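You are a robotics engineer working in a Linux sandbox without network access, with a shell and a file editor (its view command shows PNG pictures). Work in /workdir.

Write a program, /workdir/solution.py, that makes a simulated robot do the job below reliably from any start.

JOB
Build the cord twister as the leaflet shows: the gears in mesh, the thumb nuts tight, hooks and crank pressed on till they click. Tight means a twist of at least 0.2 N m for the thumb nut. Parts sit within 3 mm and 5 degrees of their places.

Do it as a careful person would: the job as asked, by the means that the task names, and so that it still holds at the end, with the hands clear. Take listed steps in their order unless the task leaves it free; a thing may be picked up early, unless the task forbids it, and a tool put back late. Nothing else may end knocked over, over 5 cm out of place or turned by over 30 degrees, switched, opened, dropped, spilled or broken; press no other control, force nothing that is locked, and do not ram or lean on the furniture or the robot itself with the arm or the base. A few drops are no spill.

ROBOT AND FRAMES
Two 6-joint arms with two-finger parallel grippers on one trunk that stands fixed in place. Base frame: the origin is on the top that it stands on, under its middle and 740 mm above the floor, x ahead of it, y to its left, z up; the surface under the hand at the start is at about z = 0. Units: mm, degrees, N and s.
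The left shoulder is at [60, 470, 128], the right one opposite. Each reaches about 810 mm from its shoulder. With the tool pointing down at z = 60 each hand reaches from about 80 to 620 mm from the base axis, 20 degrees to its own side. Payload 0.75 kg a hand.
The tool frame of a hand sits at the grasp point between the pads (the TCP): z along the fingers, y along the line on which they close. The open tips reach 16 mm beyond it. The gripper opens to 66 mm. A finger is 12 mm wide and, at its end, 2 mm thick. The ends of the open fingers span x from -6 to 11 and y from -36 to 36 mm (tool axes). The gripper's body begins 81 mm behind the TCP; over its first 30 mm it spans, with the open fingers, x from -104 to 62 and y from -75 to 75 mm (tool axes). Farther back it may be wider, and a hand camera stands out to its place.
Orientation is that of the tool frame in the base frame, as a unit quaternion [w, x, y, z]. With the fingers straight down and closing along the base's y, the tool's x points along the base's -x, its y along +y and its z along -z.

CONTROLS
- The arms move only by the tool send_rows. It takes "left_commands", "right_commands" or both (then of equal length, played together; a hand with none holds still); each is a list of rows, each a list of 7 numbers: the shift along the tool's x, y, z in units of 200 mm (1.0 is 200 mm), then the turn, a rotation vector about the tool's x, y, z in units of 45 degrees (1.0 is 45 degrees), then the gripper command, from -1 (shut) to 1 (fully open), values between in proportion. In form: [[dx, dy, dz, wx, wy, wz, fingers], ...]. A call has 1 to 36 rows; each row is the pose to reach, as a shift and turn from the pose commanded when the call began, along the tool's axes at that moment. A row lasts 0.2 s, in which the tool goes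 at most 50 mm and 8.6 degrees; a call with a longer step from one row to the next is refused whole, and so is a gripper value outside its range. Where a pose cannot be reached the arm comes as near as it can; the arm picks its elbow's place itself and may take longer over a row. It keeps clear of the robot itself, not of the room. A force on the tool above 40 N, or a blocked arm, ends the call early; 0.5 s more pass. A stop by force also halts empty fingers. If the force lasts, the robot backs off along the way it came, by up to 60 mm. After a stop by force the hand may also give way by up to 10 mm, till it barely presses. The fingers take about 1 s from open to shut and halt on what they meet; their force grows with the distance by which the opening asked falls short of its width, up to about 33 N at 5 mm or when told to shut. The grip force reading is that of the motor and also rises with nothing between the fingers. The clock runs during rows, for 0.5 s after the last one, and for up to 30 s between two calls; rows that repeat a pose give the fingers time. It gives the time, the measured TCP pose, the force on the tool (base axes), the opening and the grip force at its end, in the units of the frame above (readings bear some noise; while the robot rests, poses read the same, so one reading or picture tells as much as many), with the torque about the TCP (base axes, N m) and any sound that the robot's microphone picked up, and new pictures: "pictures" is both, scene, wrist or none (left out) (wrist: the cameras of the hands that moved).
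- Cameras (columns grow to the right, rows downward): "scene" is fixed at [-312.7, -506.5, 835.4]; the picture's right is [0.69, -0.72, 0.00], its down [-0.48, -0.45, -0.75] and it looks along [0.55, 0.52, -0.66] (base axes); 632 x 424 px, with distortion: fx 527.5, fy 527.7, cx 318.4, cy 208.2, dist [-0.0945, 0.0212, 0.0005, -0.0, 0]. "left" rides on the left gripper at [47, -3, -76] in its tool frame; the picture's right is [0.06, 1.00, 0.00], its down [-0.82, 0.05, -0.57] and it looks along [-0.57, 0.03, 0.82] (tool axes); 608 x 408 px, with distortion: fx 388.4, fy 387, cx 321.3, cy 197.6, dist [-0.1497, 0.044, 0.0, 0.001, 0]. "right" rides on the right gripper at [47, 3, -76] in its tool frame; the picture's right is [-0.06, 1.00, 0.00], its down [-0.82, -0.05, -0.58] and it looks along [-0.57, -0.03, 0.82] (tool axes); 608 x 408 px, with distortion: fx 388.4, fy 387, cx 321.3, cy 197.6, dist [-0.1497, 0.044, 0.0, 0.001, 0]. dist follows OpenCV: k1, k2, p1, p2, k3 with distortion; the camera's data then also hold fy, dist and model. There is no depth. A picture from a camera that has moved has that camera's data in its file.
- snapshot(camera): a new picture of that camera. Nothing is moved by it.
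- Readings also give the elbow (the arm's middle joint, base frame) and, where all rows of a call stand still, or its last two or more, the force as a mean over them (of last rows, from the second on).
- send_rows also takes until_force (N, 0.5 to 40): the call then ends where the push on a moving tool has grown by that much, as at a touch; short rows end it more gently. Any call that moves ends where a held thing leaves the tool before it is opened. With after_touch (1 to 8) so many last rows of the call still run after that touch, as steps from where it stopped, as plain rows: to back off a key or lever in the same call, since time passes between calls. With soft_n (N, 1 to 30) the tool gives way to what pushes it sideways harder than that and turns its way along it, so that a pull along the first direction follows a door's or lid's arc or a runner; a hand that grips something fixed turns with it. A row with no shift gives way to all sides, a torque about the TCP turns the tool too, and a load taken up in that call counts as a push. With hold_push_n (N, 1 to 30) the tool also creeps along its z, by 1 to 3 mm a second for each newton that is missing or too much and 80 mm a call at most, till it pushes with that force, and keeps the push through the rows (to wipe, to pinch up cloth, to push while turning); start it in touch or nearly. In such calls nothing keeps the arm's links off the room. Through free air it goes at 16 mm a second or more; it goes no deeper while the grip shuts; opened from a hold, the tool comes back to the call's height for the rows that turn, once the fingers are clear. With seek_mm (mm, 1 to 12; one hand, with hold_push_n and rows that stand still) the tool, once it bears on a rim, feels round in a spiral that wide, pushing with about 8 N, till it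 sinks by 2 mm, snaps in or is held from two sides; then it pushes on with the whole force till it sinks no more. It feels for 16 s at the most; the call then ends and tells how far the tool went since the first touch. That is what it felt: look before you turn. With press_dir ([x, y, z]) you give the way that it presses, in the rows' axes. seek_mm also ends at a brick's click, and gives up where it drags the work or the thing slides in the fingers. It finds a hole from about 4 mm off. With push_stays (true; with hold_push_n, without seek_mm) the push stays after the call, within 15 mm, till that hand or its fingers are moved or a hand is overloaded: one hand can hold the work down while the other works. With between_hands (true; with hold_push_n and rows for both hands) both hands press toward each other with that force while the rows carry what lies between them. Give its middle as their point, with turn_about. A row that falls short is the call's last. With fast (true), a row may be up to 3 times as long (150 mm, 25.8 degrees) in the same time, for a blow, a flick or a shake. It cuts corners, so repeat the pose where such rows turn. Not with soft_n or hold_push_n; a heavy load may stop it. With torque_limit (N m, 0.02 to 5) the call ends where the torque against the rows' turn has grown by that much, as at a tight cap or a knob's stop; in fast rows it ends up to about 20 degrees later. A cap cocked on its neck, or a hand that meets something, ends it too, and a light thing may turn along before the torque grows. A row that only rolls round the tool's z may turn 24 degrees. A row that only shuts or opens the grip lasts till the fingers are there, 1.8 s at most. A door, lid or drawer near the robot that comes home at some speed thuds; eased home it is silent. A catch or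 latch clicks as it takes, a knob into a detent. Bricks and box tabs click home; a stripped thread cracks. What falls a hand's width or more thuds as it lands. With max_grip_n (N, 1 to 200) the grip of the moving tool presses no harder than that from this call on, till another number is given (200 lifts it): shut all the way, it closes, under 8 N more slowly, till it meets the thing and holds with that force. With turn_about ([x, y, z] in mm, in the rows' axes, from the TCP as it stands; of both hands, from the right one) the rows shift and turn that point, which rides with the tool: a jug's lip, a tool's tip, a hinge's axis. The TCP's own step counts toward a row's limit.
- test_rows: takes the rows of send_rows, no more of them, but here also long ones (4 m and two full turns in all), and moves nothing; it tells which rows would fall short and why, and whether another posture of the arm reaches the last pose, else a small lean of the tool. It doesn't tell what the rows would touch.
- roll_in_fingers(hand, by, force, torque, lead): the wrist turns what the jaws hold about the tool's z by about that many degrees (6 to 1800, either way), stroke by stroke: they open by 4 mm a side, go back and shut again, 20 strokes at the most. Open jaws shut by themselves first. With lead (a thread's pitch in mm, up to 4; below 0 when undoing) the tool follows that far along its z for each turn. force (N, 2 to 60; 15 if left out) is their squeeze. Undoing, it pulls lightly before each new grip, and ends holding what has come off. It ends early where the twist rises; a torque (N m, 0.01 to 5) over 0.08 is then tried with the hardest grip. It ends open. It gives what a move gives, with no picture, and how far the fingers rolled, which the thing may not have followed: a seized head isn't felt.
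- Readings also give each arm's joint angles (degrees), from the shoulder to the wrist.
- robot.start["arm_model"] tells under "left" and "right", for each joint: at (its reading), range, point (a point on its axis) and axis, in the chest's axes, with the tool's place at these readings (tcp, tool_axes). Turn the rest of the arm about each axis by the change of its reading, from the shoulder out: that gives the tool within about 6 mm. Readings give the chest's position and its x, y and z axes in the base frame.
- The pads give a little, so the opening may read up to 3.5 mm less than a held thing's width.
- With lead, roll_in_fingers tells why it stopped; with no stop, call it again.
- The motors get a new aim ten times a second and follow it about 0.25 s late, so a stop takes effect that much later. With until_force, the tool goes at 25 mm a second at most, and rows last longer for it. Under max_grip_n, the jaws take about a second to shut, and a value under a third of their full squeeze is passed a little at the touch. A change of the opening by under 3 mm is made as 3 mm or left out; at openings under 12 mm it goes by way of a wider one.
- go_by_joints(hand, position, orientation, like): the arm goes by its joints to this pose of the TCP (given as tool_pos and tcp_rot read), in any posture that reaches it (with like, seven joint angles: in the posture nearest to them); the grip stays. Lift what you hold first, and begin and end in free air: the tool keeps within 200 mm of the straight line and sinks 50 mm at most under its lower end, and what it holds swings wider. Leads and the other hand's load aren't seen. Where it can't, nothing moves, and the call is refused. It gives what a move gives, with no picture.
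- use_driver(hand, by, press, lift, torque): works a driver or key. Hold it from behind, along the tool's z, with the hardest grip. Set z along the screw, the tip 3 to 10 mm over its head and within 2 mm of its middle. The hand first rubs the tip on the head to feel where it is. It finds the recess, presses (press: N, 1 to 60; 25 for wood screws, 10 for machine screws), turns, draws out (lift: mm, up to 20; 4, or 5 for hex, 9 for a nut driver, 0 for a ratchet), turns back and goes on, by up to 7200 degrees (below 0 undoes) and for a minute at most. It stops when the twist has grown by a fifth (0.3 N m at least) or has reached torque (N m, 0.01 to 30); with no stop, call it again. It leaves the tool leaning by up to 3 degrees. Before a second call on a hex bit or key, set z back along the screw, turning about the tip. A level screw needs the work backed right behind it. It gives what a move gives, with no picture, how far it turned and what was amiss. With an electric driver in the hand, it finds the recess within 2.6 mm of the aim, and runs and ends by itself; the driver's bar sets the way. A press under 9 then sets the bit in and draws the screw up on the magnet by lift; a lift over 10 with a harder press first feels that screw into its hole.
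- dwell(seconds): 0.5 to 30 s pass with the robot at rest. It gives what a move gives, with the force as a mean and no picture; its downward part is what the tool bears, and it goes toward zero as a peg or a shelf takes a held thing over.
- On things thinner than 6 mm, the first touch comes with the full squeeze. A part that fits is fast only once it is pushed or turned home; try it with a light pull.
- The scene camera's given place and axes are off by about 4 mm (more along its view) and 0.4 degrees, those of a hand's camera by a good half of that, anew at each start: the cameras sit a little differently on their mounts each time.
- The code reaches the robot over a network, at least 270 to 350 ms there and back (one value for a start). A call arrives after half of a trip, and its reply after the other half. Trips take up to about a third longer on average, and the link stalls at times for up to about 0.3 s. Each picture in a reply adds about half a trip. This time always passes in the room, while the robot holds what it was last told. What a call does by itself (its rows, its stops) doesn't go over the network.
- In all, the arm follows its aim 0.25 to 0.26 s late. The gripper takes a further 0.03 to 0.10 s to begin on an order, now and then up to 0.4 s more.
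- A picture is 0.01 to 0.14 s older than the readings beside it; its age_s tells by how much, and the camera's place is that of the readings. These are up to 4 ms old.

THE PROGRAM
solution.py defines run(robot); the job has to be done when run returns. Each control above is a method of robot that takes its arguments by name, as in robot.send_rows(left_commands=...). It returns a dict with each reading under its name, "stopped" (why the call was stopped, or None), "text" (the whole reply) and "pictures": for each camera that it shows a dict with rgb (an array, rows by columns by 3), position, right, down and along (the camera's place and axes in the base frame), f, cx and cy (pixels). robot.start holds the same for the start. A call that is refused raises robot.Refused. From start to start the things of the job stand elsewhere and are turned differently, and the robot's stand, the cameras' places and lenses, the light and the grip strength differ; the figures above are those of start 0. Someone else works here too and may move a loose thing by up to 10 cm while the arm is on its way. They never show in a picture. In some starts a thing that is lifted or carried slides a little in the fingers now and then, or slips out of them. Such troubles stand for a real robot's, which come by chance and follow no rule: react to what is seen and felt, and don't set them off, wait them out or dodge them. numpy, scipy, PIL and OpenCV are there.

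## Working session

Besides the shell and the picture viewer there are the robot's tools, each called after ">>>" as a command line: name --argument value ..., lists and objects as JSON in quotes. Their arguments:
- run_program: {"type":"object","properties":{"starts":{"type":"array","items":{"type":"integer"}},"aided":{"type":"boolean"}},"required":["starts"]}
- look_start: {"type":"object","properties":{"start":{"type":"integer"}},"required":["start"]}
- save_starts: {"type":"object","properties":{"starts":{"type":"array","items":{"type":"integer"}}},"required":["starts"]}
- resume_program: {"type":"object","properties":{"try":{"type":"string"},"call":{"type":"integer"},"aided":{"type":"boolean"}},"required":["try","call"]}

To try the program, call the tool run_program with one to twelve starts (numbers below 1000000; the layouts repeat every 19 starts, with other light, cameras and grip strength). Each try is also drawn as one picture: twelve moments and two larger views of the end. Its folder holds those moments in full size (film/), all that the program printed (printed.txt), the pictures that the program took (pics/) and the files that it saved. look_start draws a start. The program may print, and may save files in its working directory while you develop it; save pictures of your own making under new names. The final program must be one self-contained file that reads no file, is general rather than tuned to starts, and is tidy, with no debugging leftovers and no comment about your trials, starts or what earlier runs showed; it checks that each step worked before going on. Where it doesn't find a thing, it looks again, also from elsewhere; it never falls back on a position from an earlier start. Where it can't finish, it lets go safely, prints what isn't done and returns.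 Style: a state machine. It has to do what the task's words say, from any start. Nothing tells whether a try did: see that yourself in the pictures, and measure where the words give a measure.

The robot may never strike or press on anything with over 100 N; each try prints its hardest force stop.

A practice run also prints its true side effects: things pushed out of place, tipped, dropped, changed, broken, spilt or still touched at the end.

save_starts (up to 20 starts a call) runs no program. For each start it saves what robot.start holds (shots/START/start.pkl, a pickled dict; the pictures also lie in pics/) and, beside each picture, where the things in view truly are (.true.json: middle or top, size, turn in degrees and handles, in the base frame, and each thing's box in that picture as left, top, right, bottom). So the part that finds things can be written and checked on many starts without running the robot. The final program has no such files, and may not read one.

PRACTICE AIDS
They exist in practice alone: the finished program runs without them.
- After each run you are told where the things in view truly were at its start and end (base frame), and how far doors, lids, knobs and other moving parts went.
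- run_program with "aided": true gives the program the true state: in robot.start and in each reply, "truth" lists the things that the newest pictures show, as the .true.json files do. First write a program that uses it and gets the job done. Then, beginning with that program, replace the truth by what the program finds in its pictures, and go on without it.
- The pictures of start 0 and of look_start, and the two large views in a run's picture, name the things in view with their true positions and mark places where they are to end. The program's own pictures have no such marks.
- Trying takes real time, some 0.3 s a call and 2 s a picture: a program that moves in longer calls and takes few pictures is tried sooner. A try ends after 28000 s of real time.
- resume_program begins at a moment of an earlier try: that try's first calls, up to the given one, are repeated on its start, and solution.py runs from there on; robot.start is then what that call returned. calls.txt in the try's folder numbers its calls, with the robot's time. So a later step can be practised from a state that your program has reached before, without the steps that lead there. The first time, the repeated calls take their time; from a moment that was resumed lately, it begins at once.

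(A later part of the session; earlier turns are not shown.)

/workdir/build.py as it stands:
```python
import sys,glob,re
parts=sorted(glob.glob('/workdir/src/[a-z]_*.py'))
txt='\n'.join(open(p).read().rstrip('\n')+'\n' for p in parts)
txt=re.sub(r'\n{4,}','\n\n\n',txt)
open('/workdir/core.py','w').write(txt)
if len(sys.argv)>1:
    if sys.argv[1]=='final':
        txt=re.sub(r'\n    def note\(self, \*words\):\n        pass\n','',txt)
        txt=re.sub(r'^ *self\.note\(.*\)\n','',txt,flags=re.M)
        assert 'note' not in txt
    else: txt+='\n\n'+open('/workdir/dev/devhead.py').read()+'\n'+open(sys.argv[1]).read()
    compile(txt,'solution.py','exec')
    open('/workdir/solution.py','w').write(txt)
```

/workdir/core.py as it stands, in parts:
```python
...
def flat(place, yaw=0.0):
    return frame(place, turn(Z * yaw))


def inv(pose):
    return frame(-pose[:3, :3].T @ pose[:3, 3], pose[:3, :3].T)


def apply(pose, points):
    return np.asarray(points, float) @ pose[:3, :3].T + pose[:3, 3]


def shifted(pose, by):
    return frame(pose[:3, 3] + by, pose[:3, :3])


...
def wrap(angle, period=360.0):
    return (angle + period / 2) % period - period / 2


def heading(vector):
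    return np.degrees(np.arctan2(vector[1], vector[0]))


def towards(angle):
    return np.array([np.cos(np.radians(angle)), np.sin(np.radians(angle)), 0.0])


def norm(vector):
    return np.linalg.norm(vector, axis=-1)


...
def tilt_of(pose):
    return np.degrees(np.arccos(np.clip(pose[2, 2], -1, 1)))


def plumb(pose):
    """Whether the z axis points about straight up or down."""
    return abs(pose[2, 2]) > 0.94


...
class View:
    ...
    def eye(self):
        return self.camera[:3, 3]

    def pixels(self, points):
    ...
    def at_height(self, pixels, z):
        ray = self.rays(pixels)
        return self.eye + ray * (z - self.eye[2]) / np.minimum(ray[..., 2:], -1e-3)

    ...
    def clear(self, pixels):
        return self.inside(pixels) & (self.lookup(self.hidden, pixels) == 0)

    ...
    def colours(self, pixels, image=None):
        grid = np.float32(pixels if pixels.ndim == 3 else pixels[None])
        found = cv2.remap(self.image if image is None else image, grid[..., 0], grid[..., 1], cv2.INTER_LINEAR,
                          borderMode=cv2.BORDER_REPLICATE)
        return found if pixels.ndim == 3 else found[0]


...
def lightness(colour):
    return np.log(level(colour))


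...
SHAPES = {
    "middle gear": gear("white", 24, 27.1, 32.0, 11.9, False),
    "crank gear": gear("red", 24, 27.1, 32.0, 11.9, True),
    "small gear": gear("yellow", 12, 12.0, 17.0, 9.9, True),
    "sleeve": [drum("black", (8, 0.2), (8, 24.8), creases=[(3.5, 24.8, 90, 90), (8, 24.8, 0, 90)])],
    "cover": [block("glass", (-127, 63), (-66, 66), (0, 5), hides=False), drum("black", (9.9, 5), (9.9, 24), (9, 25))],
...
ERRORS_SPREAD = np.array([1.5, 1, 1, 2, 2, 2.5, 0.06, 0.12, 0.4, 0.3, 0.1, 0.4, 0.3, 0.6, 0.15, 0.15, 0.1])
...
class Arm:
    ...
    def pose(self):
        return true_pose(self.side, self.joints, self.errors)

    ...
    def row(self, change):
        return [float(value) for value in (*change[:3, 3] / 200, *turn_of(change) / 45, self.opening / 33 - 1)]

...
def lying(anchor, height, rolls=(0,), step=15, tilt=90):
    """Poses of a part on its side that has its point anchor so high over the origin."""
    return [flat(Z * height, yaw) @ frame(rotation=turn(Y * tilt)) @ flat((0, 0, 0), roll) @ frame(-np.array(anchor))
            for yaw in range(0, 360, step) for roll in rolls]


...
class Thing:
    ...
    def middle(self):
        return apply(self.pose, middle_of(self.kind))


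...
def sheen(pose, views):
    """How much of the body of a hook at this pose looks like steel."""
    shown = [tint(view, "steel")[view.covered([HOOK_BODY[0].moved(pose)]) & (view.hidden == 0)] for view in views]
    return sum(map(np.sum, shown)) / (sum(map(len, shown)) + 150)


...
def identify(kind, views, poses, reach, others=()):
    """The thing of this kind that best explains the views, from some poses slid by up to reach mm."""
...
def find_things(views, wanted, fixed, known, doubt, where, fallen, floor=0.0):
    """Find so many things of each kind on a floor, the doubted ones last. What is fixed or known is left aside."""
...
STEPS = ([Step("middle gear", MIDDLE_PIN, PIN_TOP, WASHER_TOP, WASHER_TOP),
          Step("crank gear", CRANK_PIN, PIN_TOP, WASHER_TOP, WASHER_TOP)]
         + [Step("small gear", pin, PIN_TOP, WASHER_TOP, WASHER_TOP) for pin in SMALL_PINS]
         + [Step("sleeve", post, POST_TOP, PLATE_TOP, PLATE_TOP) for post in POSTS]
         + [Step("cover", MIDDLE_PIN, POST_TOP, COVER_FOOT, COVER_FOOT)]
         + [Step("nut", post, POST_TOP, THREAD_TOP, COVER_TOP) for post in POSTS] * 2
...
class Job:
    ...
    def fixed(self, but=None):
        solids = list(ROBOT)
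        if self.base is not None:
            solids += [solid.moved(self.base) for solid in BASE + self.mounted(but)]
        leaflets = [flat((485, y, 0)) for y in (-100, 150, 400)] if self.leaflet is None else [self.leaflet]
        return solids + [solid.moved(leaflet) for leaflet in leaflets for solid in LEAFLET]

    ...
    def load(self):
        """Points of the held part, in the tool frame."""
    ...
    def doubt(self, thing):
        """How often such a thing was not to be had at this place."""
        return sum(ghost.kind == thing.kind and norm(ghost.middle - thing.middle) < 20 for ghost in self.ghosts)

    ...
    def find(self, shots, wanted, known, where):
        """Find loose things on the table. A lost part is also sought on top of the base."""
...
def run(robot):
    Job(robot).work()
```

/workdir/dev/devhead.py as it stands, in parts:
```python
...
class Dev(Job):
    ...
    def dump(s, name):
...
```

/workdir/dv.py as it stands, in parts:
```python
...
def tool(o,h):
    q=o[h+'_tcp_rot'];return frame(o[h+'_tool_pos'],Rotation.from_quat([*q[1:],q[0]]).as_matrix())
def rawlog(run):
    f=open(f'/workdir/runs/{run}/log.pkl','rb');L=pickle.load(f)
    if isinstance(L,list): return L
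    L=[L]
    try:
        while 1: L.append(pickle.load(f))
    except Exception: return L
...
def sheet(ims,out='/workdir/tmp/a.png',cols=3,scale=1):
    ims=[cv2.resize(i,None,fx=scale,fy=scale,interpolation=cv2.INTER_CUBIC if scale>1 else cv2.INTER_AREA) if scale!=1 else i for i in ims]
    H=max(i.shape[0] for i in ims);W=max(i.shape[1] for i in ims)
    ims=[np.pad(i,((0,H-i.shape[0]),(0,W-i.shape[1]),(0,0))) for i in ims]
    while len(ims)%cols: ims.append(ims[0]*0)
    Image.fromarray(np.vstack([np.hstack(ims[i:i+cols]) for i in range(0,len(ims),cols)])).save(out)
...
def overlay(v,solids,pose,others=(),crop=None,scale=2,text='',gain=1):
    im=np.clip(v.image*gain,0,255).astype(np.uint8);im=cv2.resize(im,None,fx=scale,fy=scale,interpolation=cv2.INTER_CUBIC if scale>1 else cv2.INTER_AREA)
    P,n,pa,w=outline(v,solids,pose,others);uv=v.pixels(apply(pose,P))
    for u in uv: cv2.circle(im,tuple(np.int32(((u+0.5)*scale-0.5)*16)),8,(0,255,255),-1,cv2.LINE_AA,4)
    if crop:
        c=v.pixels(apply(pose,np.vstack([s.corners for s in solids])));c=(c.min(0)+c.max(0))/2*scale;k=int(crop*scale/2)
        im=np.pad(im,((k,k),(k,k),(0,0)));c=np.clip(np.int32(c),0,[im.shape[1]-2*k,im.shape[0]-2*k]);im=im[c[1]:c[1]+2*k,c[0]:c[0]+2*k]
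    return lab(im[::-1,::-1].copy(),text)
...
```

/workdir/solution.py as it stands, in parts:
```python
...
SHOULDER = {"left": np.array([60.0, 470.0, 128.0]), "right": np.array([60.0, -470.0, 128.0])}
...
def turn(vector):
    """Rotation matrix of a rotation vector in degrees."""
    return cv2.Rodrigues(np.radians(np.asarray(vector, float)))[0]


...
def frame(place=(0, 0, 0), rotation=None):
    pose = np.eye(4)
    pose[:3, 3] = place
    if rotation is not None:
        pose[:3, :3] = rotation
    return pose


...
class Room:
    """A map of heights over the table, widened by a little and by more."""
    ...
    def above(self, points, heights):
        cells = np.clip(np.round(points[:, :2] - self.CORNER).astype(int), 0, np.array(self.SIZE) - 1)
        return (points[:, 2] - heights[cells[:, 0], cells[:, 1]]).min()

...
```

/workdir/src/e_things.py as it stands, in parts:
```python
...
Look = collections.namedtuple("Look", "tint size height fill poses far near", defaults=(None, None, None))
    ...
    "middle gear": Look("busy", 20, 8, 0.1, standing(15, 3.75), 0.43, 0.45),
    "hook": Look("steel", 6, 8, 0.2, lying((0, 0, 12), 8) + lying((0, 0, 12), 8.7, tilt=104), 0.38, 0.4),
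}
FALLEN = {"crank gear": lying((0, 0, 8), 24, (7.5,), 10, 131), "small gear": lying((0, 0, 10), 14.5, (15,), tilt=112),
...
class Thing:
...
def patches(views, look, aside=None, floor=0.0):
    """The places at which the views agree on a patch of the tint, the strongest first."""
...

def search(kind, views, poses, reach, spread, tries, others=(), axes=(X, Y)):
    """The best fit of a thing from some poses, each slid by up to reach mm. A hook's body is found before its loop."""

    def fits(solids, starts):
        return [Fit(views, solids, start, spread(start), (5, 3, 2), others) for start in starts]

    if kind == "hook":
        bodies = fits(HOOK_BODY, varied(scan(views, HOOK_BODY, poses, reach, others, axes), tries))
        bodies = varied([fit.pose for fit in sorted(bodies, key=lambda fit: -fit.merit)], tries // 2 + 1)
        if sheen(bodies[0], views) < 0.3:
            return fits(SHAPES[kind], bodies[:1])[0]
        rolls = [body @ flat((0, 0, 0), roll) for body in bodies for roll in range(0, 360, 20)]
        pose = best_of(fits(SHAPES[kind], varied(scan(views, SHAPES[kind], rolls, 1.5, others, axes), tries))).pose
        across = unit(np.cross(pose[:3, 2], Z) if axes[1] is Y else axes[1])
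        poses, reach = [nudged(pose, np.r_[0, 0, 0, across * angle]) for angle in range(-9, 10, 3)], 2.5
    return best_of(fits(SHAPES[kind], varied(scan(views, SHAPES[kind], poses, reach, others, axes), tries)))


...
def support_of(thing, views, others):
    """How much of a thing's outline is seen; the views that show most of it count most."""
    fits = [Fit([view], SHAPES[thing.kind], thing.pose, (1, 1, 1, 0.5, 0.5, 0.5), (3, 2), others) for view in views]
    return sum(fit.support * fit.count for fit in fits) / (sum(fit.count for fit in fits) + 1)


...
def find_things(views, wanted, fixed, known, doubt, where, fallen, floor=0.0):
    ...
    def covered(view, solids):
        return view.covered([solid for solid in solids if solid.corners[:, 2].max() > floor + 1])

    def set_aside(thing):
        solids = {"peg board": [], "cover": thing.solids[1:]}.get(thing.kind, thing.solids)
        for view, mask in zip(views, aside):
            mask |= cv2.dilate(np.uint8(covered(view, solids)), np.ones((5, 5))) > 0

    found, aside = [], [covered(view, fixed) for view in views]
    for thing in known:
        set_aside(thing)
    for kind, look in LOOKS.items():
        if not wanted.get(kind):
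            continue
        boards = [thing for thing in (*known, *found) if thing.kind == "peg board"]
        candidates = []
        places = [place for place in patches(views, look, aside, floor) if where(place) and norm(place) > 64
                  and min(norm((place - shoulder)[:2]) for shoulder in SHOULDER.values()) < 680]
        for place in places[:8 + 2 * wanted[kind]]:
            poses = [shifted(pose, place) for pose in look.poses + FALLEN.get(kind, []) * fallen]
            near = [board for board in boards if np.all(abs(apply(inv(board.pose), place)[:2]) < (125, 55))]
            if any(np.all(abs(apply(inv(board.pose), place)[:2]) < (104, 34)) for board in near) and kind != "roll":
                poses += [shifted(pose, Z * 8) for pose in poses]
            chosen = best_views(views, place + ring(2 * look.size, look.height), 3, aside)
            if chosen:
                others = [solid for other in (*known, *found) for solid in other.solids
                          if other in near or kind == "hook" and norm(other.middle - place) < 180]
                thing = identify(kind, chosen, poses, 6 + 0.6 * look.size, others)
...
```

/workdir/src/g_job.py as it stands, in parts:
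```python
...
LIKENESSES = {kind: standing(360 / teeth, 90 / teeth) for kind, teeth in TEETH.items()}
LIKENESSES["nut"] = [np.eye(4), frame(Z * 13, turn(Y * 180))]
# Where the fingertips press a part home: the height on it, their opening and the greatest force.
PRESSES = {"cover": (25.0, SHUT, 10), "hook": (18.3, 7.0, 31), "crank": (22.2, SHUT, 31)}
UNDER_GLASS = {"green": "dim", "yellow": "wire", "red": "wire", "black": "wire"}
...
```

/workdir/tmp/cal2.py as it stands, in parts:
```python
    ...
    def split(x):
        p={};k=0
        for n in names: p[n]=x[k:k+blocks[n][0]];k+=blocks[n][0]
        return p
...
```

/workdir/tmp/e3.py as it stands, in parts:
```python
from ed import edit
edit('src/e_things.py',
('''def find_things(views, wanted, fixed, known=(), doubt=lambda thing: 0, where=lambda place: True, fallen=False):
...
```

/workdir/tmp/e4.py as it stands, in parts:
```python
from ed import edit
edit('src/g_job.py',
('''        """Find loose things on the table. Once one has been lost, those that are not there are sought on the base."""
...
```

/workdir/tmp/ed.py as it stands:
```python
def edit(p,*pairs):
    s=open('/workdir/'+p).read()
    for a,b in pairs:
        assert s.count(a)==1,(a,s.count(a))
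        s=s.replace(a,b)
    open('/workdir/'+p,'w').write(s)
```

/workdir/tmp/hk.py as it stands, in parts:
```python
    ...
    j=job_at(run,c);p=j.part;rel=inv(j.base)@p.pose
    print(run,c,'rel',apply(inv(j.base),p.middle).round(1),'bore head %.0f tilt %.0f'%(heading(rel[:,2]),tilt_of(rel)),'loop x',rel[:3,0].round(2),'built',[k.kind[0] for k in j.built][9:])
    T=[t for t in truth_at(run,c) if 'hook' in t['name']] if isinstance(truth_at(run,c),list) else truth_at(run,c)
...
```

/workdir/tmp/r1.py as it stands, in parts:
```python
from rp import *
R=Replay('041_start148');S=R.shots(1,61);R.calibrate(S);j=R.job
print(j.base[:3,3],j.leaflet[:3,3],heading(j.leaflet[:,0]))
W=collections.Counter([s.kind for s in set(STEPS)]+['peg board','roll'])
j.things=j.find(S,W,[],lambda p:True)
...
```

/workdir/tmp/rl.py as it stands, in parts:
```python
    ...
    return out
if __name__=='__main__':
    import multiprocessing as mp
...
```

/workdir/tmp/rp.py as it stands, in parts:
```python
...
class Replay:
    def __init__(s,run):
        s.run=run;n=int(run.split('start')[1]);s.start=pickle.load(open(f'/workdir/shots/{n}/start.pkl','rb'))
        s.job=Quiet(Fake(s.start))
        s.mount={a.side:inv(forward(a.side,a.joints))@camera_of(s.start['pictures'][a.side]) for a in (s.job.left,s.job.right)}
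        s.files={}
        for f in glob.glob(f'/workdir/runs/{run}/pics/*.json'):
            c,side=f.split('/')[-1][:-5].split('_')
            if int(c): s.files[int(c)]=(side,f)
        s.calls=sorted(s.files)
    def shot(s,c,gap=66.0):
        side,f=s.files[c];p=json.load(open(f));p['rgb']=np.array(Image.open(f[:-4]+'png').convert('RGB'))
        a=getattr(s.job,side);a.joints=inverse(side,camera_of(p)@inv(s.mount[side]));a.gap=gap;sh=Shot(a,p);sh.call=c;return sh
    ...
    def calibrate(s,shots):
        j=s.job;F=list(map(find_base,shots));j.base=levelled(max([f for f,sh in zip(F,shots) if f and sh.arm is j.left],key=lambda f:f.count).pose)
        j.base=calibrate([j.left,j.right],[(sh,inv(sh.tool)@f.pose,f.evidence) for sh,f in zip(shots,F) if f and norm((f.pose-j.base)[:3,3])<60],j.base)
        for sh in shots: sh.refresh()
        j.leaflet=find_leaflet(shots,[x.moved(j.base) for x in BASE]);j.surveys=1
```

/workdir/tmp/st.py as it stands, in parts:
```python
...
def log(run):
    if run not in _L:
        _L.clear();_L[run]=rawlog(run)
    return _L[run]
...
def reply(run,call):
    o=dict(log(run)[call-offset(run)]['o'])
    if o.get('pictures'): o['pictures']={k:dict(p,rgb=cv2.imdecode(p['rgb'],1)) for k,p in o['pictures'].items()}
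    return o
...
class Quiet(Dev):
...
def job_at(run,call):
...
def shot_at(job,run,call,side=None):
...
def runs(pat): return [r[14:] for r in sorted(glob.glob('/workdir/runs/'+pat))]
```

View /workdir/tmp/a.png

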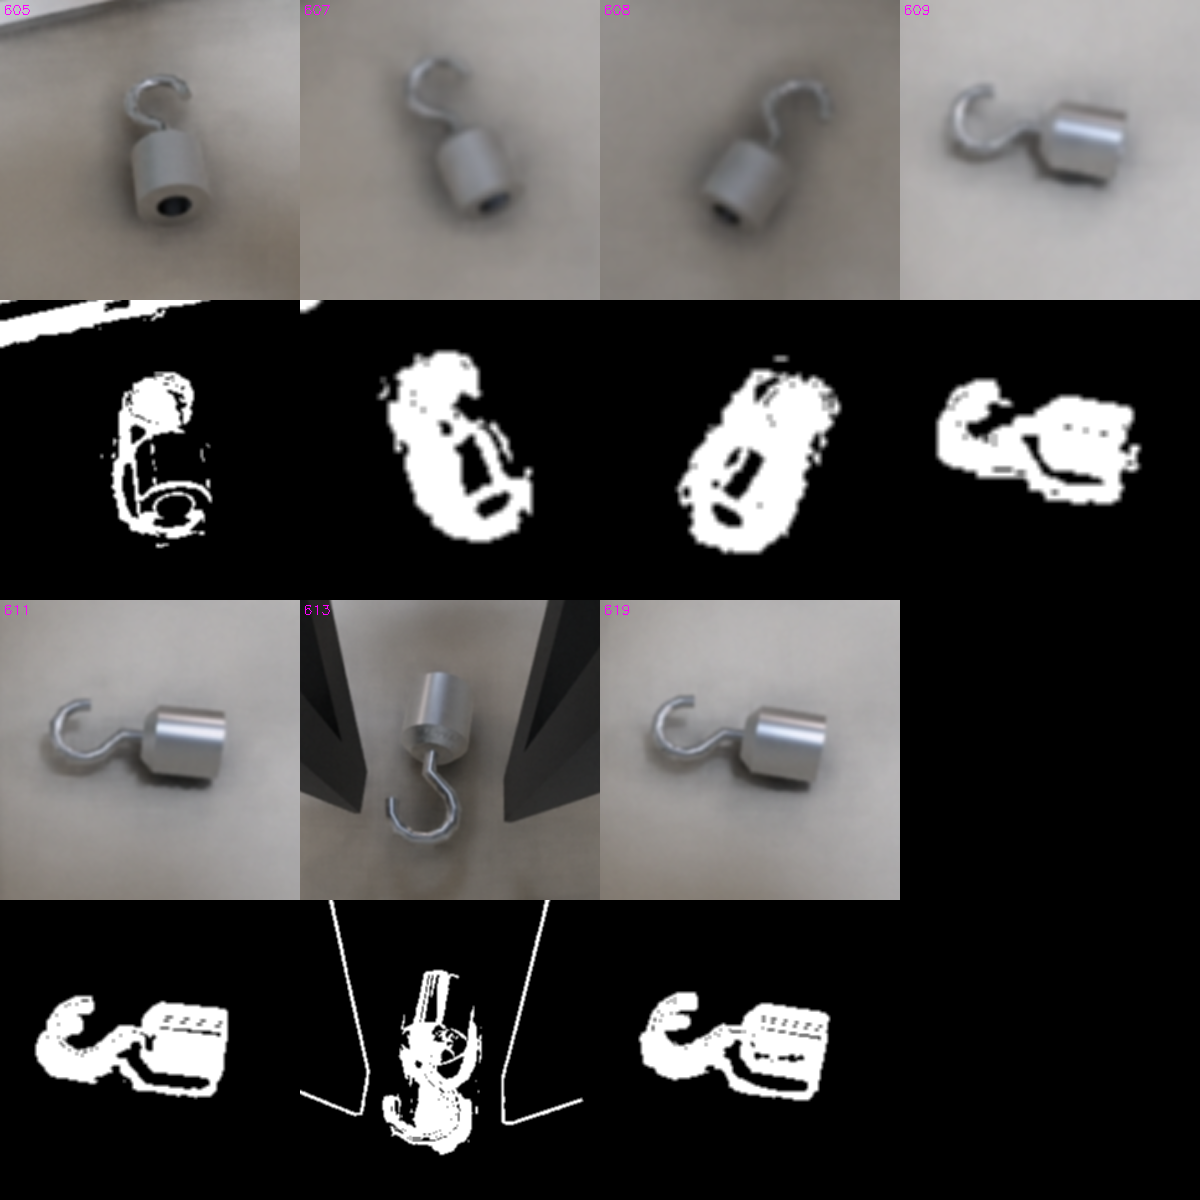

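```bash
cd /workdir && export PYTHONPATH=$PYTHONPATH:.:tmp && cat > tmp/r2.py <<'EOF'
from rp import *
R=Replay('041_start148');S=R.shots(1,61);R.calibrate(S);j=R.job
W=collections.Counter([s.kind for s in set(STEPS)]+['peg board','roll'])
j.things=j.find(S,W,[],lambda p:True);j.things=[t for t in j.things if t.kind in('hook','crank','peg board','roll')]
j.done=15;j.built={s:Thing(s.kind,flat((*s.place,s.seat))) for s in STEPS[:12]}
pickle.dump((j.left.errors,j.right.errors,j.base,j.leaflet,[(t.kind,t.pose) for t in j.things]),open('tmp/r148.pkl','wb'))
h=min(j.things,key=lambda t:norm(t.middle-(456,102,8)));j.part=h;j.choice=(0,0,0,0,0,0);ims=[]
def relook(cs,reach,gap=66):
    shots=[R.shot(c,gap if c==cs[-1] else 66) for c in cs]
    try: ok=j.relook(shots,reach)
    except Trouble as e: ok=e
    t=Quiet.notes[-1][2];print(cs,'%.2f'%t.score,t.middle.round(),'head %.0f tilt %.0f'%(heading(t.pose[:,2]),tilt_of(t.pose)),'sheen %.2f'%sheen(t.pose,shots[-1:]),ok)
    ims.append(overlay(shots[-1],SHAPES['hook'],t.pose,crop=70,scale=2,text=str(cs)+' %.2f'%t.score))
def seek(a,b):
    shots=R.shots(a,b);j.things=[t for t in j.things if t is not j.part];j.ghosts.append(j.part);place=j.part.middle*(1,1,0)
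    F=j.find(shots,{'hook':1},j.things,lambda o:norm(o-place)<170);print('seek',[(t.middle.round(),round(t.score,2),round(heading(t.pose[:,2])),j.doubt(t)) for t in F])
    if F: j.part=F[0];j.things.append(F[0]);ims.append(overlay(shots[0],SHAPES['hook'],F[0].pose,crop=70,scale=2,text='seek'))
relook([605],10);seek(607,609);relook([611],10);relook([611,613],3,30);seek(616,618);relook([619],10);seek(621,623)
sheet(ims,cols=4)
EOF
python3 tmp/r2.py; sed -n 32,42p dv.py
```

```text
[605] 0.30 [457. 112.   7.] head 76 tilt 93 sheen 0.31 the hook is not where it was
seek [(array([460.,  99.,   6.]), np.float64(0.56), -13, np.int64(1))]
[611] 0.74 [458.  96.   6.] head -21 tilt 94 sheen 0.84 True
[611, 613] 0.57 [459.  97.   8.] head -17 tilt 89 sheen 0.46 True
seek []
[619] 0.76 [459.  96.   6.] head -18 tilt 92 sheen 0.83 True
seek [(array([458.,  97.,   7.]), np.float64(0.67), -16, np.int64(3))]
def overlay(v,solids,pose,others=(),crop=None,scale=2,text='',gain=1):
    im=np.clip(v.image*gain,0,255).astype(np.uint8);im=cv2.resize(im,None,fx=scale,fy=scale,interpolation=cv2.INTER_CUBIC if scale>1 else cv2.INTER_AREA)
    P,n,pa,w=outline(v,solids,pose,others);uv=v.pixels(apply(pose,P))
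    for u in uv: cv2.circle(im,tuple(np.int32(((u+0.5)*scale-0.5)*16)),8,(0,255,255),-1,cv2.LINE_AA,4)
    if crop:
        c=v.pixels(apply(pose,np.vstack([s.corners for s in solids])));c=(c.min(0)+c.max(0))/2*scale;k=int(crop*scale/2)
        im=np.pad(im,((k,k),(k,k),(0,0)));c=np.clip(np.int32(c),0,[im.shape[1]-2*k,im.shape[0]-2*k]);im=im[c[1]:c[1]+2*k,c[0]:c[0]+2*k]
    return lab(im[::-1,::-1].copy(),text)
from scipy.spatial import cKDTree
def shapefit(items,build,g,gprior,reaches=(6,4,3,2,2),verbose=True):
    """items: [views, guess, spread, extra]; build(g,extra)->solids"""
```

View /workdir/tmp/a.png

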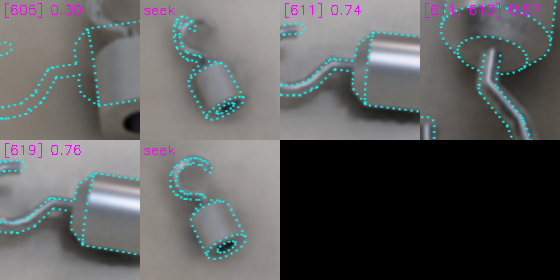

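```bash
cd /workdir && export PYTHONPATH=$PYTHONPATH:.:tmp && cat > tmp/r3.py <<'EOF'
from rp import *
import sys
R=Replay('041_start148');j=R.job
eL,eR,j.base,j.leaflet,T=pickle.load(open('tmp/r148.pkl','rb'));j.right.errors=eR;j.surveys=1
j.done=15;j.built={s:Thing(s.kind,flat((*s.place,s.seat))) for s in STEPS[:12]};j.choice=(0,0,0,0,0,0)
rng=np.random.default_rng(int(sys.argv[1]))
def D(t): return '%.2f z%.0f h%.0f t%.0f'%(t.score,t.middle[2],heading(t.pose[:,2]),tilt_of(t.pose))
def relook(cs,reach,gap=66):
    shots=[R.shot(c,gap if c==cs[-1] else 66) for c in cs]
    try: j.relook(shots,reach)
    except Trouble as e: pass
    return '%d: %s'%(cs[-1],D(Quiet.notes[-1][2]))
def seek(a,b):
    shots=R.shots(a,b);j.things=[t for t in j.things if t is not j.part];j.ghosts.append(j.part);place=j.part.middle*(1,1,0)
    F=j.find(shots,{'hook':1},j.things,lambda o:norm(o-place)<170)
    if F: j.part=F[0];j.things.append(F[0])
    return 'seek '+(D(F[0]) if F else '-')
for k in range(4):
    j.left.errors=eL+rng.normal(0,0.01,len(eL))*ERRORS_SPREAD;j.things=[Thing(*t) for t in T];j.ghosts=[]
    j.part=min(j.things,key=lambda t:norm(t.middle-(456,102,8)))
    print(' | '.join([relook([605],10),seek(607,609),relook([611],10),relook([611,613],3,30),seek(616,618),relook([619],10),seek(621,623)]),flush=True)
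EOF
(python3 tmp/r3.py 1 > tmp/s0.txt &) ; python3 tmp/r3.py 2; sleep 8; cat tmp/s0.txt
```

```text
605: 0.29 z7 h76 t93 | seek 0.62 z7 h-19 t91 | 611: 0.78 z6 h-17 t91 | 613: 0.57 z8 h-17 t89 | seek 0.46 z7 h158 t83 | 619: 0.38 z7 h140 t86 | seek 0.68 z7 h-16 t93
605: 0.29 z8 h-98 t89 | seek 0.64 z7 h-17 t93 | 611: 0.78 z6 h-18 t91 | 613: 0.57 z8 h-17 t89 | seek - | 619: 0.75 z6 h-18 t91 | seek 0.68 z7 h-18 t92
605: 0.33 z4 h-107 t109 | seek 0.64 z6 h-17 t93 | 611: 0.78 z6 h-18 t91 | 613: 0.57 z8 h-17 t89 | seek - | 619: 0.74 z6 h-18 t91 | seek 0.67 z6 h-16 t93
605: 0.31 z7 h76 t93 | seek 0.65 z7 h-17 t93 | 611: 0.77 z6 h-18 t91 | 613: 0.56 z6 h-18 t90 | seek 0.48 z6 h160 t81 | 619: 0.36 z3 h-64 t93 | seek 0.68 z7 h-17 t93
605: 0.36 z4 h-15 t108 | seek 0.46 z7 h158 t80 | 611: 0.43 z1 h166 t99 | 613: 0.33 z4 h167 t99 | seek 0.47 z0 h167 t122 | 619: 0.42 z0 h160 t114 | seek 0.67 z6 h-17 t93
605: 0.42 z4 h-16 t107 | seek 0.44 z8 h167 t85 | 611: 0.26 z8 h-22 t88 | 613: 0.43 z4 h173 t106 | seek - | 619: 0.35 z9 h138 t85 | seek 0.68 z7 h-16 t92
605: 0.30 z7 h75 t92 | seek 0.65 z7 h-16 t93 | 611: 0.70 z7 h-20 t95 | 613: 0.57 z8 h-17 t89 | seek 0.41 z4 h159 t107 | 619: 0.43 z12 h134 t76 | seek 0.68 z7 h-16 t92
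605: 0.39 z3 h-17 t108 | seek 0.58 z9 h-18 t88 | 611: 0.74 z6 h-17 t91 | 613: 0.57 z8 h-17 t89 | seek 0.42 z4 h160 t106 | 619: 0.35 z4 h-173 t95 | seek 0.68 z7 h-16 t92
```

```bash
cd /workdir && export PYTHONPATH=$PYTHONPATH:.:tmp && cat > tmp/r4.py <<'EOF'
from rp import *
R=Replay('041_start148');ims=[]
for c in R.calls:
    if c<840: continue
    p=json.load(open(R.files[c][1]))
    if p['position'][2]<135 or (p['position'][2]<165 and R.files[c][0]=='right'):
        sh=R.shot(c);t=sh.eye-sh.camera[:3,2]*sh.eye[2]/sh.camera[2,2]
        if norm(t[:2]-(280,160))>70: ims.append(lab(np.clip(sh.image,0,255).astype(np.uint8)[::-2,::-2].copy(),'%d%s tcp %s'%(c,R.files[c][0][0],np.int32(sh.tool[:3,3]))))
print(len(ims));sheet(ims[-12:],cols=4)
EOF
python3 tmp/r4.py
```

```text
18
```

View /workdir/tmp/a.png

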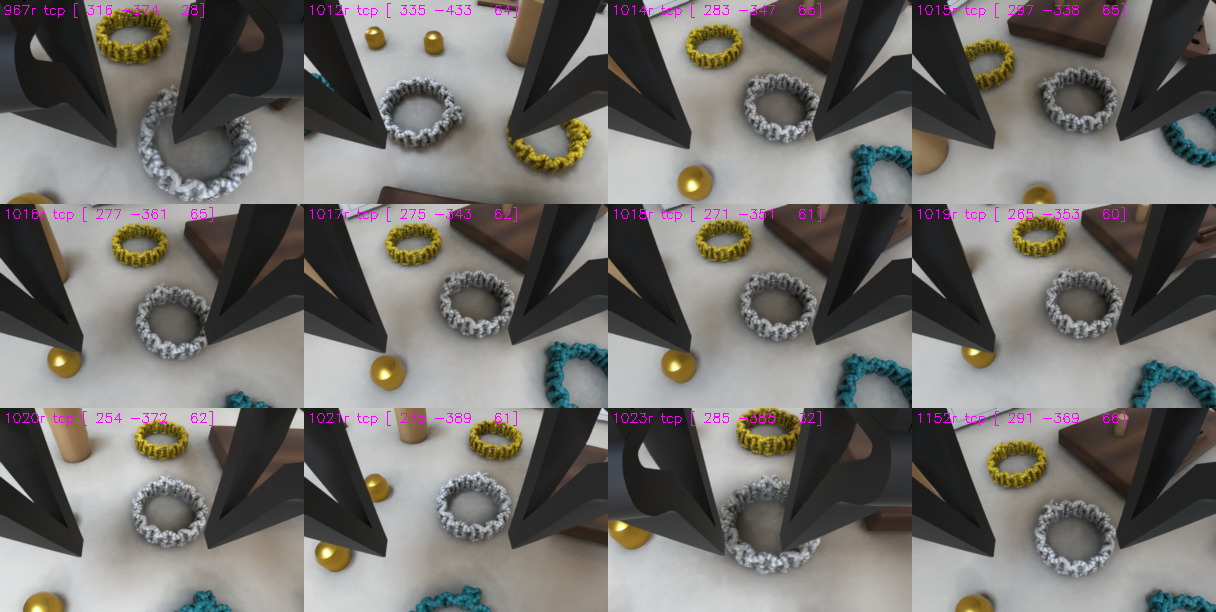

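>>> save_starts --starts '[130,131,132,133,134,135,136,137,138,139,140,141,142,143,144,145,146,147,149,150]'

```text
shots/130: start.pkl, pics/000_scene.true.json, pics/000_right.true.json, pics/000_left.true.json
shots/131: start.pkl, pics/000_scene.true.json, pics/000_right.true.json, pics/000_left.true.json
shots/132: start.pkl, pics/000_scene.true.json, pics/000_right.true.json, pics/000_left.true.json
shots/133: start.pkl, pics/000_scene.true.json, pics/000_right.true.json, pics/000_left.true.json
shots/134: start.pkl, pics/000_scene.true.json, pics/000_right.true.json, pics/000_left.true.json
shots/135: start.pkl, pics/000_scene.true.json, pics/000_right.true.json, pics/000_left.true.json
shots/136: start.pkl, pics/000_scene.true.json, pics/000_right.true.json, pics/000_left.true.json
shots/137: start.pkl, pics/000_scene.true.json, pics/000_right.true.json, pics/000_left.true.json
shots/138: start.pkl, pics/000_scene.true.json, pics/000_right.true.json, pics/000_left.true.json
shots/139: start.pkl, pics/000_scene.true.json, pics/000_right.true.json, pics/000_left.true.json
shots/140: start.pkl, pics/000_scene.true.json, pics/000_right.true.json, pics/000_left.true.json
shots/141: start.pkl, pics/000_scene.true.json, pics/000_right.true.json, pics/000_left.true.json
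shots/142: start.pkl, pics/000_scene.true.json, pics/000_right.true.json, pics/000_left.true.json
shots/143: start.pkl, pics/000_scene.true.json, pics/000_right.true.json, pics/000_left.true.json
shots/144: start.pkl, pics/000_scene.true.json, pics/000_right.true.json, pics/000_left.true.json
shots/145: start.pkl, pics/000_scene.true.json, pics/000_right.true.json, pics/000_left.true.json
shots/146: start.pkl, pics/000_scene.true.json, pics/000_right.true.json, pics/000_left.true.json
shots/147: start.pkl, pics/000_scene.true.json, pics/000_right.true.json, pics/000_left.true.json
shots/149: start.pkl, pics/000_scene.true.json, pics/000_right.true.json, pics/000_left.true.json
shots/150: start.pkl, pics/000_scene.true.json, pics/000_right.true.json, pics/000_left.true.json
```

>>> save_starts --starts '[151,152,153]'

```text
shots/151: start.pkl, pics/000_scene.true.json, pics/000_right.true.json, pics/000_left.true.json
shots/152: start.pkl, pics/000_scene.true.json, pics/000_right.true.json, pics/000_left.true.json
shots/153: start.pkl, pics/000_scene.true.json, pics/000_right.true.json, pics/000_left.true.json
```

```bash
cd /workdir && python3 -c "
import json
d=json.load(open('shots/148/pics/000_scene.true.json'));print(type(d));L=d if isinstance(d,list) else d.get('things',d)
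print([t for t in L if 'hook' in t['name']][:1])"; ls runs | cut -c1-3 | uniq -c | tail -12 | tr '\n' ' '
```

```text
<class 'dict'>
[{'name': 'cord hook', 'centre': [456.0, -95.0, 8.0], 'size': [19.0, 16.0, 42.0], 'yaw': 120.0, 'tilt': 90, 'foot_top_z': [-4.0, 20.0], 'box': [443, 258, 455, 275]}]
      1 030       1 031       1 032      10 033      10 034      10 035       1 036      12 037      12 038      12 039      12 040      12 041 
```

```bash
cd /workdir && export PYTHONPATH=$PYTHONPATH:.:tmp && python3 - <<'EOF'
from ed import edit
edit('tmp/rp.py',("s.start=pickle.load(open(f'/workdir/shots/{n}/start.pkl','rb'))","s.start=reply(run,0) if os.path.exists(f'/workdir/runs/{run}/log.pkl') else pickle.load(open(f'/workdir/shots/{n}/start.pkl','rb'))"))
EOF
cat > tmp/hb0.py <<'EOF'
"""cache the first survey of runs for the hook benchmark"""
from rp import *
import multiprocessing as mp,core
def prep(run):
    R=Replay(run);j=R.job;n=int(run.split('start')[1])
    first=min(c for c in R.calls if R.files[c][0]=='right')
    end=min([c for c in R.calls if c>first and R.files[c][0]=='left'])-1
    S=[s for s in R.shots(1,end) if s.eye[2]>160 or s.call<first];R.calibrate(S)
    W=collections.Counter([s.kind for s in set(STEPS) if s.kind!='hook']+['peg board','roll'])
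    things=j.find(S,W,[],lambda p:True);T=[]
    if os.path.exists(f'runs/{run}/log.pkl'): L=[t for e in log(run)[:end+1] for t in e['o'].get('truth') or []]
    else: L=[t for f in glob.glob(f'shots/{n}/pics/*.true.json') for t in json.load(open(f))['things']]
    for t in L:
        if t['name']=='cord hook' and all(norm(np.subtract(t['centre'],c))>15 for c,_ in T): T.append((np.array(t['centre']),t['yaw']))
    pickle.dump(dict(calls=[s.call for s in S],eL=j.left.errors,eR=j.right.errors,base=j.base,leaflet=j.leaflet,things=[(t.kind,t.pose) for t in things],T=T),open(f'tmp/hb/{run}.pkl','wb'))
    return '%s:%d/%d'%(run[9:],len(things),len(T))
if __name__=='__main__':
    os.makedirs('tmp/hb',exist_ok=True)
    print(*mp.Pool(2).map(prep,runs('038*')+runs('039*')+runs('040*')+runs('041*'),1))
EOF
python3 -c "
import json;print(json.load(open('shots/148/pics/000_scene.true.json')).keys())"; time python3 tmp/hb0.py
```

```text
dict_keys(['time_s', 'things'])
76:15/3 79:15/3 80:15/3 82:14/3 84:15/3 85:15/3 87:15/3 89:15/3 90:15/3 92:15/3 93:14/3 94:15/3 100:15/3 101:14/3 102:14/3 105:14/3 107:15/3 110:15/3 118:15/3 121:14/3 96:15/3 97:15/3 98:15/3 99:15/3 130:15/3 131:14/3 132:15/3 133:15/3 134:14/3 135:15/3 136:15/3 137:15/3 138:15/2 139:14/2 140:14/3 141:15/3 142:15/3 143:14/3 144:15/2 145:15/3 146:15/3 147:15/3 148:15/3 149:15/3 150:14/3 151:15/3 152:15/2 153:15/3
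real	7m15.184s
user	14m1.123s
sys	0m8.793s
```

```bash
cd /workdir && export PYTHONPATH=$PYTHONPATH:.:tmp && cat > tmp/hb1.py <<'EOF'
"""hook benchmark: hb1.py tag [globs]"""
from rp import *
import multiprocessing as mp,core,sys
def setup(run):
    R=Replay(run);j=R.job;d=pickle.load(open(f'tmp/hb/{run}.pkl','rb'))
    j.left.errors,j.right.errors,j.base,j.leaflet=d['eL'],d['eR'],d['base'],d['leaflet'];j.things=[Thing(*t) for t in d['things']];j.surveys=1
    return R,j,d
def test(run):
    R,j,d=setup(run);S=[R.shot(c) for c in d['calls']];seen=[];ident=core.identify;t0=time.time()
    def spy(kind,views,*a,**k):
        t=ident(kind,views,*a,**k);t.calls=[v.call for v in views];t.raw=t.score;seen.append(t);return t
    core.identify=spy;F=find_things(S,{'hook':3},j.fixed(),j.things,j.doubt,lambda p:True,False);core.identify=ident
    return run,d['T'],[dict(pose=t.pose,score=t.score,raw=t.raw,calls=t.calls,mid=t.middle,chosen=t in F) for t in seen],time.time()-t0
def report(res):
    rows=[];false=[]
    for run,T,C,dt in res:
        for c,yaw in T:
            near=[x for x in C if norm((x['mid']-c)[:2])<22]
            b=max(near,key=lambda x:x['score'],default=None)
            rows.append((run[9:],0,0,99,False) if b is None else (run[9:],b['score'],wrap(heading(b['pose'][:,2])-yaw+90),norm((b['mid']-c)[:2]),b['chosen']))
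        if len(T)==3: false+=[(x['score'],run[9:],np.int32(x['mid'][:2]).tolist()) for x in C if all(norm((x['mid']-c)[:2])>35 for c,_ in T)]
    sc=np.array([r[1] for r in rows]);he=np.abs([r[2] for r in rows])
    print('n',len(rows),'score pct',np.percentile(sc,[0,3,10,25,50]).round(2),'heading<25',(he<25).sum(),'>155',(he>155).sum(),'other',((he>=25)&(he<=155)).sum(),'unchosen',sum(not r[4] for r in rows),'time %.0f'%np.mean([r[3] for r in res]))
    print('low',[(r[0],round(float(r[1]),2),round(r[2])) for r in sorted(rows,key=lambda r:r[1])[:8]])
    print('false',[(round(float(f[0]),2),*f[1:]) for f in sorted(false)[::-1][:8]])
if __name__=='__main__':
    res=mp.Pool(2).map(test,[r for p in sys.argv[2].split(',') for r in runs(p)],1);pickle.dump(res,open(f'tmp/hb_{sys.argv[1]}.pkl','wb'));report(res)
EOF
time python3 tmp/hb1.py old '038*,039*,040*,041*'
```

```text
n 140 score pct [0.43 0.48 0.54 0.58 0.63] heading<25 134 >155 6 other 0 unchosen 1 time 13
low [('92', 0.43, 0), ('87', 0.45, 169), ('148', 0.45, 173), ('142', 0.47, -1), ('132', 0.47, -13), ('87', 0.49, 0), ('110', 0.49, 173), ('98', 0.51, -3)]
false [(0.53, '140', [544, -189]), (0.52, '80', [567, 366]), (0.51, '93', [518, 341]), (0.47, '94', [564, -64]), (0.46, '80', [663, 376]), (0.45, '92', [623, 290]), (0.45, '105', [519, -89]), (0.44, '150', [503, 343])]
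real	5m28.636s
user	10m42.837s
sys	0m2.553s
```

```bash
cd /workdir && export PYTHONPATH=$PYTHONPATH:.:tmp && cat > tmp/hb2.py <<'EOF'
from hb1 import *
def grain(pose,views):
    out=[]
    for view in views:
        side=heading(apply(inv(pose),view.eye))
        px=view.pixels(apply(pose,[[8*towards(side+a)+Z*z for z in np.linspace(3,12,10)] for a in range(-45,46,15)]))
        keep=view.clear(px).all(1)
        if keep.any(): out+=list(lightness(view.colours(px[keep])).std(1))
    return np.median(out) if out else np.nan
res=pickle.load(open('tmp/hb_old.pkl','rb'));tr=[];fa=[]
for run,T,C,dt in res:
    R,j,d=setup(run)
    for x in C:
        if x['raw']<0.36: continue
        g=grain(x['pose'],[R.shot(c) for c in x['calls']])
        dist=[(norm((x['mid']-c)[:2]),abs(wrap(heading(x['pose'][:,2])-yaw+90))) for c,yaw in T]
        if min(dist)[0]<12 and min(dist)[1]<25: tr.append(g)
        elif min(dist)[0]>35 and len(T)==3: fa.append((g,x['score'],x['raw'],*x['mid'][:2]))
fa=np.array(fa);print('true',len(tr),np.percentile(tr,[0,50,90,97,100]).round(3))
ring=fa[(abs(fa[:,3]-300)<70)&(fa[:,4]<-330)];print('ring',len(ring),'grain',np.percentile(ring[:,0],[0,10,50,100]).round(3),'score',np.percentile(ring[:,1],[50,90,100]).round(2))
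top=fa[fa[:,1]>0.38];print('false over threshold',len(top),np.sort(top[:,0]).round(3))
R,j,d=setup('041_start148')
for c in (605,611,613,619,967,1012,1014,1016,1019,1021,1023,1152):
    sh=R.shot(c,30 if c in(613,967,1023) else 66)
    if c<700: place=np.array([448,100,0.])
    else: place=sh.eye-sh.camera[:3,2]*sh.eye[2]/sh.camera[2,2];place=sh.at_height(np.array([[300,190.]]),8)[0]*(1,1,0)
    t=identify('hook',[sh],[shifted(p,place) for p in lying((0,0,8.5),8,step=10)],10)
    print(c,'%.2f grain %.3f sheen %.2f'%(t.score,grain(t.pose,[sh]),sheen(t.pose,[sh])),end=' | ')
EOF
time python3 tmp/hb2.py
```

```text
true 137 [0.01 0.01 0.02 0.03 0.08]
ring 87 grain [0.04 0.12 0.18 0.29] score [0.27 0.33 0.41]
false over threshold 24 [0.   0.01 0.01 0.01 0.01 0.01 0.01 0.01 0.01 0.01 0.01 0.01 0.01 0.01 0.01 0.01 0.02 0.03 0.03 0.04 0.04 0.06 0.13 0.2 ]
605 0.70 grain 0.006 sheen 0.24 | 611 0.76 grain 0.012 sheen 0.84 | 613 0.56 grain 0.010 sheen 0.46 | 619 0.74 grain 0.019 sheen 0.84 | 967 0.36 grain 0.151 sheen 0.60 | 1012 0.50 grain 0.175 sheen 0.70 | 1014 0.52 grain 0.141 sheen 0.67 | 1016 0.57 grain 0.121 sheen 0.64 | 1019 0.56 grain 0.169 sheen 0.75 | 1021 0.43 grain 0.177 sheen 0.81 | 1023 0.42 grain 0.052 sheen 0.09 | 1152 0.49 grain 0.105 sheen 0.42 | 
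real	0m22.698s
user	0m21.465s
sys	0m1.207s
```

```bash
cd /workdir && export PYTHONPATH=$PYTHONPATH:.:tmp && cp -r src tmp/src_041 && cp solution.py tmp/final_041.py && python3 - <<'EOF'
from ed import edit
edit('src/e_things.py',
('''    "hook": Look("steel", 6, 8, 0.2, lying((0, 0, 12), 8) + lying((0, 0, 12), 8.7, tilt=104), 0.38, 0.4),
''','''    "hook": Look("steel", 6, 8, 0.2, lying(Z * 12, 8) + lying(Z * 12, 8.7, tilt=104) + lying(Z * 28, 8), 0.38, 0.4),
'''),
('''def search(kind,''','''def grain(pose, views):
    """How much the light varies along the body of a hook at this pose. A real one is smooth."""
    spreads = [0.0]
    for view in views:
        side = heading(apply(inv(pose), view.eye))
        lines = [[8 * towards(side + angle) + Z * z for z in range(3, 13)] for angle in range(-45, 46, 15)]
        pixels = view.pixels(apply(pose, lines))
        spreads += list(lightness(view.colours(pixels)).std(1)[view.clear(pixels).all(1)])
    return np.median(spreads)


def search(kind,'''),
('if sheen(bodies[0], views) < 0.3:','if sheen(bodies[0], views) < 0.15:'),
('''    return sum(fit.support * fit.count for fit in fits) / (sum(fit.count for fit in fits) + 1)
''','''    support = sum(fit.support * fit.count for fit in fits) / (sum(fit.count for fit in fits) + 1)
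    return support / max(1, grain(thing.pose, views) / 0.05) if thing.kind == "hook" else support
'''),
('''    found, aside = [], [covered(view, fixed) for view in views]
''','''    def possible(place):
        in_reach = min(norm((place - shoulder)[:2]) for shoulder in SHOULDER.values()) < 680
        return where(place) and in_reach and room.above(place[None], room.tight) > -20

    found, aside, room = [], [covered(view, fixed) for view in views], Room(fixed)
'''),
('''        places = [place for place in patches(views, look, aside, floor) if where(place) and norm(place) > 64
                  and min(norm((place - shoulder)[:2]) for shoulder in SHOULDER.values()) < 680]
        for place in places[:8 + 2 * wanted[kind]]:
''','''        for place in itertools.islice(filter(possible, patches(views, look, aside, floor)), 8 + 2 * wanted[kind]):
'''),
('''        return where(place) and in_reach and''','''        return where(place) and in_reach and norm(place) > 64 and'''))
edit('src/g_job.py',('''LIKENESSES["nut"] = [np.eye(4), frame(Z * 13, turn(Y * 180))]
''','''LIKENESSES["nut"] = [np.eye(4), frame(Z * 13, turn(Y * 180))]
LIKENESSES["hook"] = [np.eye(4), frame(Z * 41.8, turn(X * 180))]
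'''))
EOF
python3 build.py; time python3 tmp/hb1.py new '038*,039*,040*,041*'
```

```text
n 140 score pct [0.47 0.51 0.54 0.58 0.63] heading<25 136 >155 4 other 0 unchosen 1 time 17
low [('92', 0.47, 6), ('142', 0.47, -1), ('132', 0.47, -13), ('87', 0.49, 0), ('98', 0.51, -3), ('110', 0.51, 172), ('105', 0.51, -3), ('84', 0.52, 12)]
false [(0.53, '140', [544, -189]), (0.51, '92', [591, 302]), (0.51, '93', [518, 341]), (0.51, '93', [518, 341]), (0.48, '150', [517, 341]), (0.47, '94', [564, -64]), (0.46, '100', [542, 332]), (0.45, '143', [521, -70])]
real	7m3.333s
user	13m42.120s
sys	0m2.615s
```

```bash
cd /workdir && export PYTHONPATH=$PYTHONPATH:.:tmp && cat > tmp/hb3.py <<'EOF'
"""replay the hook relooks of dev runs"""
from st import *
import multiprocessing as mp,sys
def test(run):
    out=[];prev=None
    for c,l in lines(run,' relook hook'):
        state=[x for k,x in lines(run,' (LOCATE|GRASP) ') if k<c or (k==c and 'LOCATE' in x)][-1];c0=int(state.split()[0]);j=job_at(run,c0)
        grasp='GRASP' in state
        if j.part is None or j.part.kind!='hook': continue
        try: shots=[shot_at(j,run,k) for k in ([c0,c] if grasp else [c])]
        except Exception: continue
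        old=float(l.split()[3]);mid=np.array(re.findall(r'-?[\d.]+',l.split('[')[1].split(']')[0]),float);t0=time.time();start=j.part.pose
        def go():
            try: j.relook(shots,3 if grasp else 10)
            except Trouble: pass
            return Quiet.notes[-1][2]
        t=go();dt=time.time()-t0;row=[run[9:],c,grasp,old,t.score,norm(t.middle-mid),grain(t.pose,shots[-1:]),dt,np.nan]
        if not grasp and old>0.45 and not plumb(start):
            j.part.pose=flat(t.middle+(3,-3,0),172)@frame(-t.middle)@t.pose;u=go();row[-1]=norm(u.middle-t.middle)+abs(wrap(heading(u.pose[:,2])-heading(t.pose[:,2])))/5
        out.append(row)
    return out
if __name__=='__main__':
    rows=sum(mp.Pool(2).map(test,[r for p in sys.argv[1].split(',') for r in runs(p)],1),[]);pickle.dump(rows,open('tmp/hb3.pkl','wb'))
    A=np.array([r[2:] for r in rows],float)
    for g in (0,1):
        B=A[A[:,0]==g];print('grasp' if g else 'locate',len(B),'old',np.percentile(B[:,1],[0,5,50]).round(2),'new',np.percentile(B[:,2],[0,5,50]).round(2),'grain',np.percentile(B[:,4],[50,90,97,100]).round(3),'t %.1f'%B[:,5].mean())
    F=A[~np.isnan(A[:,6]),6];print('from reversed: ok',(F<4).sum(),'of',len(F))
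    for r in rows:
        if r[4]<r[3]-0.08 or r[5]>3 or r[4]<0.42: print(r[0],r[1],'G' if r[2] else 'L','old %.2f new %.2f moved %.1f grain %.3f'%tuple(r[3:7]))
EOF
time timeout 575 python3 tmp/hb3.py '038*'
```

```text
locate 85 old [0.   0.58 0.68] new [0.   0.58 0.68] grain [0.01 0.01 0.02 0.04] t 1.1
grasp 76 old [0.44 0.62 0.7 ] new [0.28 0.32 0.69] grain [0.01 0.1  0.11 0.11] t 0.8
from reversed: ok 73 of 83
79 721 G old 0.83 new 0.49 moved 1.2 grain 0.084
79 800 G old 0.64 new 0.44 moved 0.0 grain 0.071
79 822 G old 0.65 new 0.34 moved 0.0 grain 0.096
80 668 G old 0.71 new 0.35 moved 2.0 grain 0.092
82 615 G old 0.62 new 0.50 moved 0.0 grain 0.062
84 580 G old 0.72 new 0.32 moved 0.0 grain 0.111
84 622 G old 0.70 new 0.35 moved 0.0 grain 0.100
84 639 G old 0.72 new 0.40 moved 0.0 grain 0.090
85 528 G old 0.68 new 0.33 moved 0.0 grain 0.105
85 606 G old 0.62 new 0.28 moved 0.0 grain 0.111
87 646 L old 0.00 new 0.00 moved 13.5 grain 0.021
87 748 L old 0.35 new 0.68 moved 14.9 grain 0.010
89 607 G old 0.75 new 0.60 moved 0.0 grain 0.062
90 663 G old 0.63 new 0.30 moved 0.0 grain 0.106
90 705 G old 0.61 new 0.50 moved 0.0 grain 0.061
92 604 L old 0.54 new 0.52 moved 31.4 grain 0.044
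92 609 G old 0.73 new 0.39 moved 0.0 grain 0.095
93 721 G old 0.67 new 0.30 moved 0.0 grain 0.114
93 766 G old 0.64 new 0.30 moved 0.0 grain 0.106
94 618 G old 0.76 new 0.57 moved 0.0 grain 0.067
real	2m4.612s
user	4m2.198s
sys	0m2.030s
```

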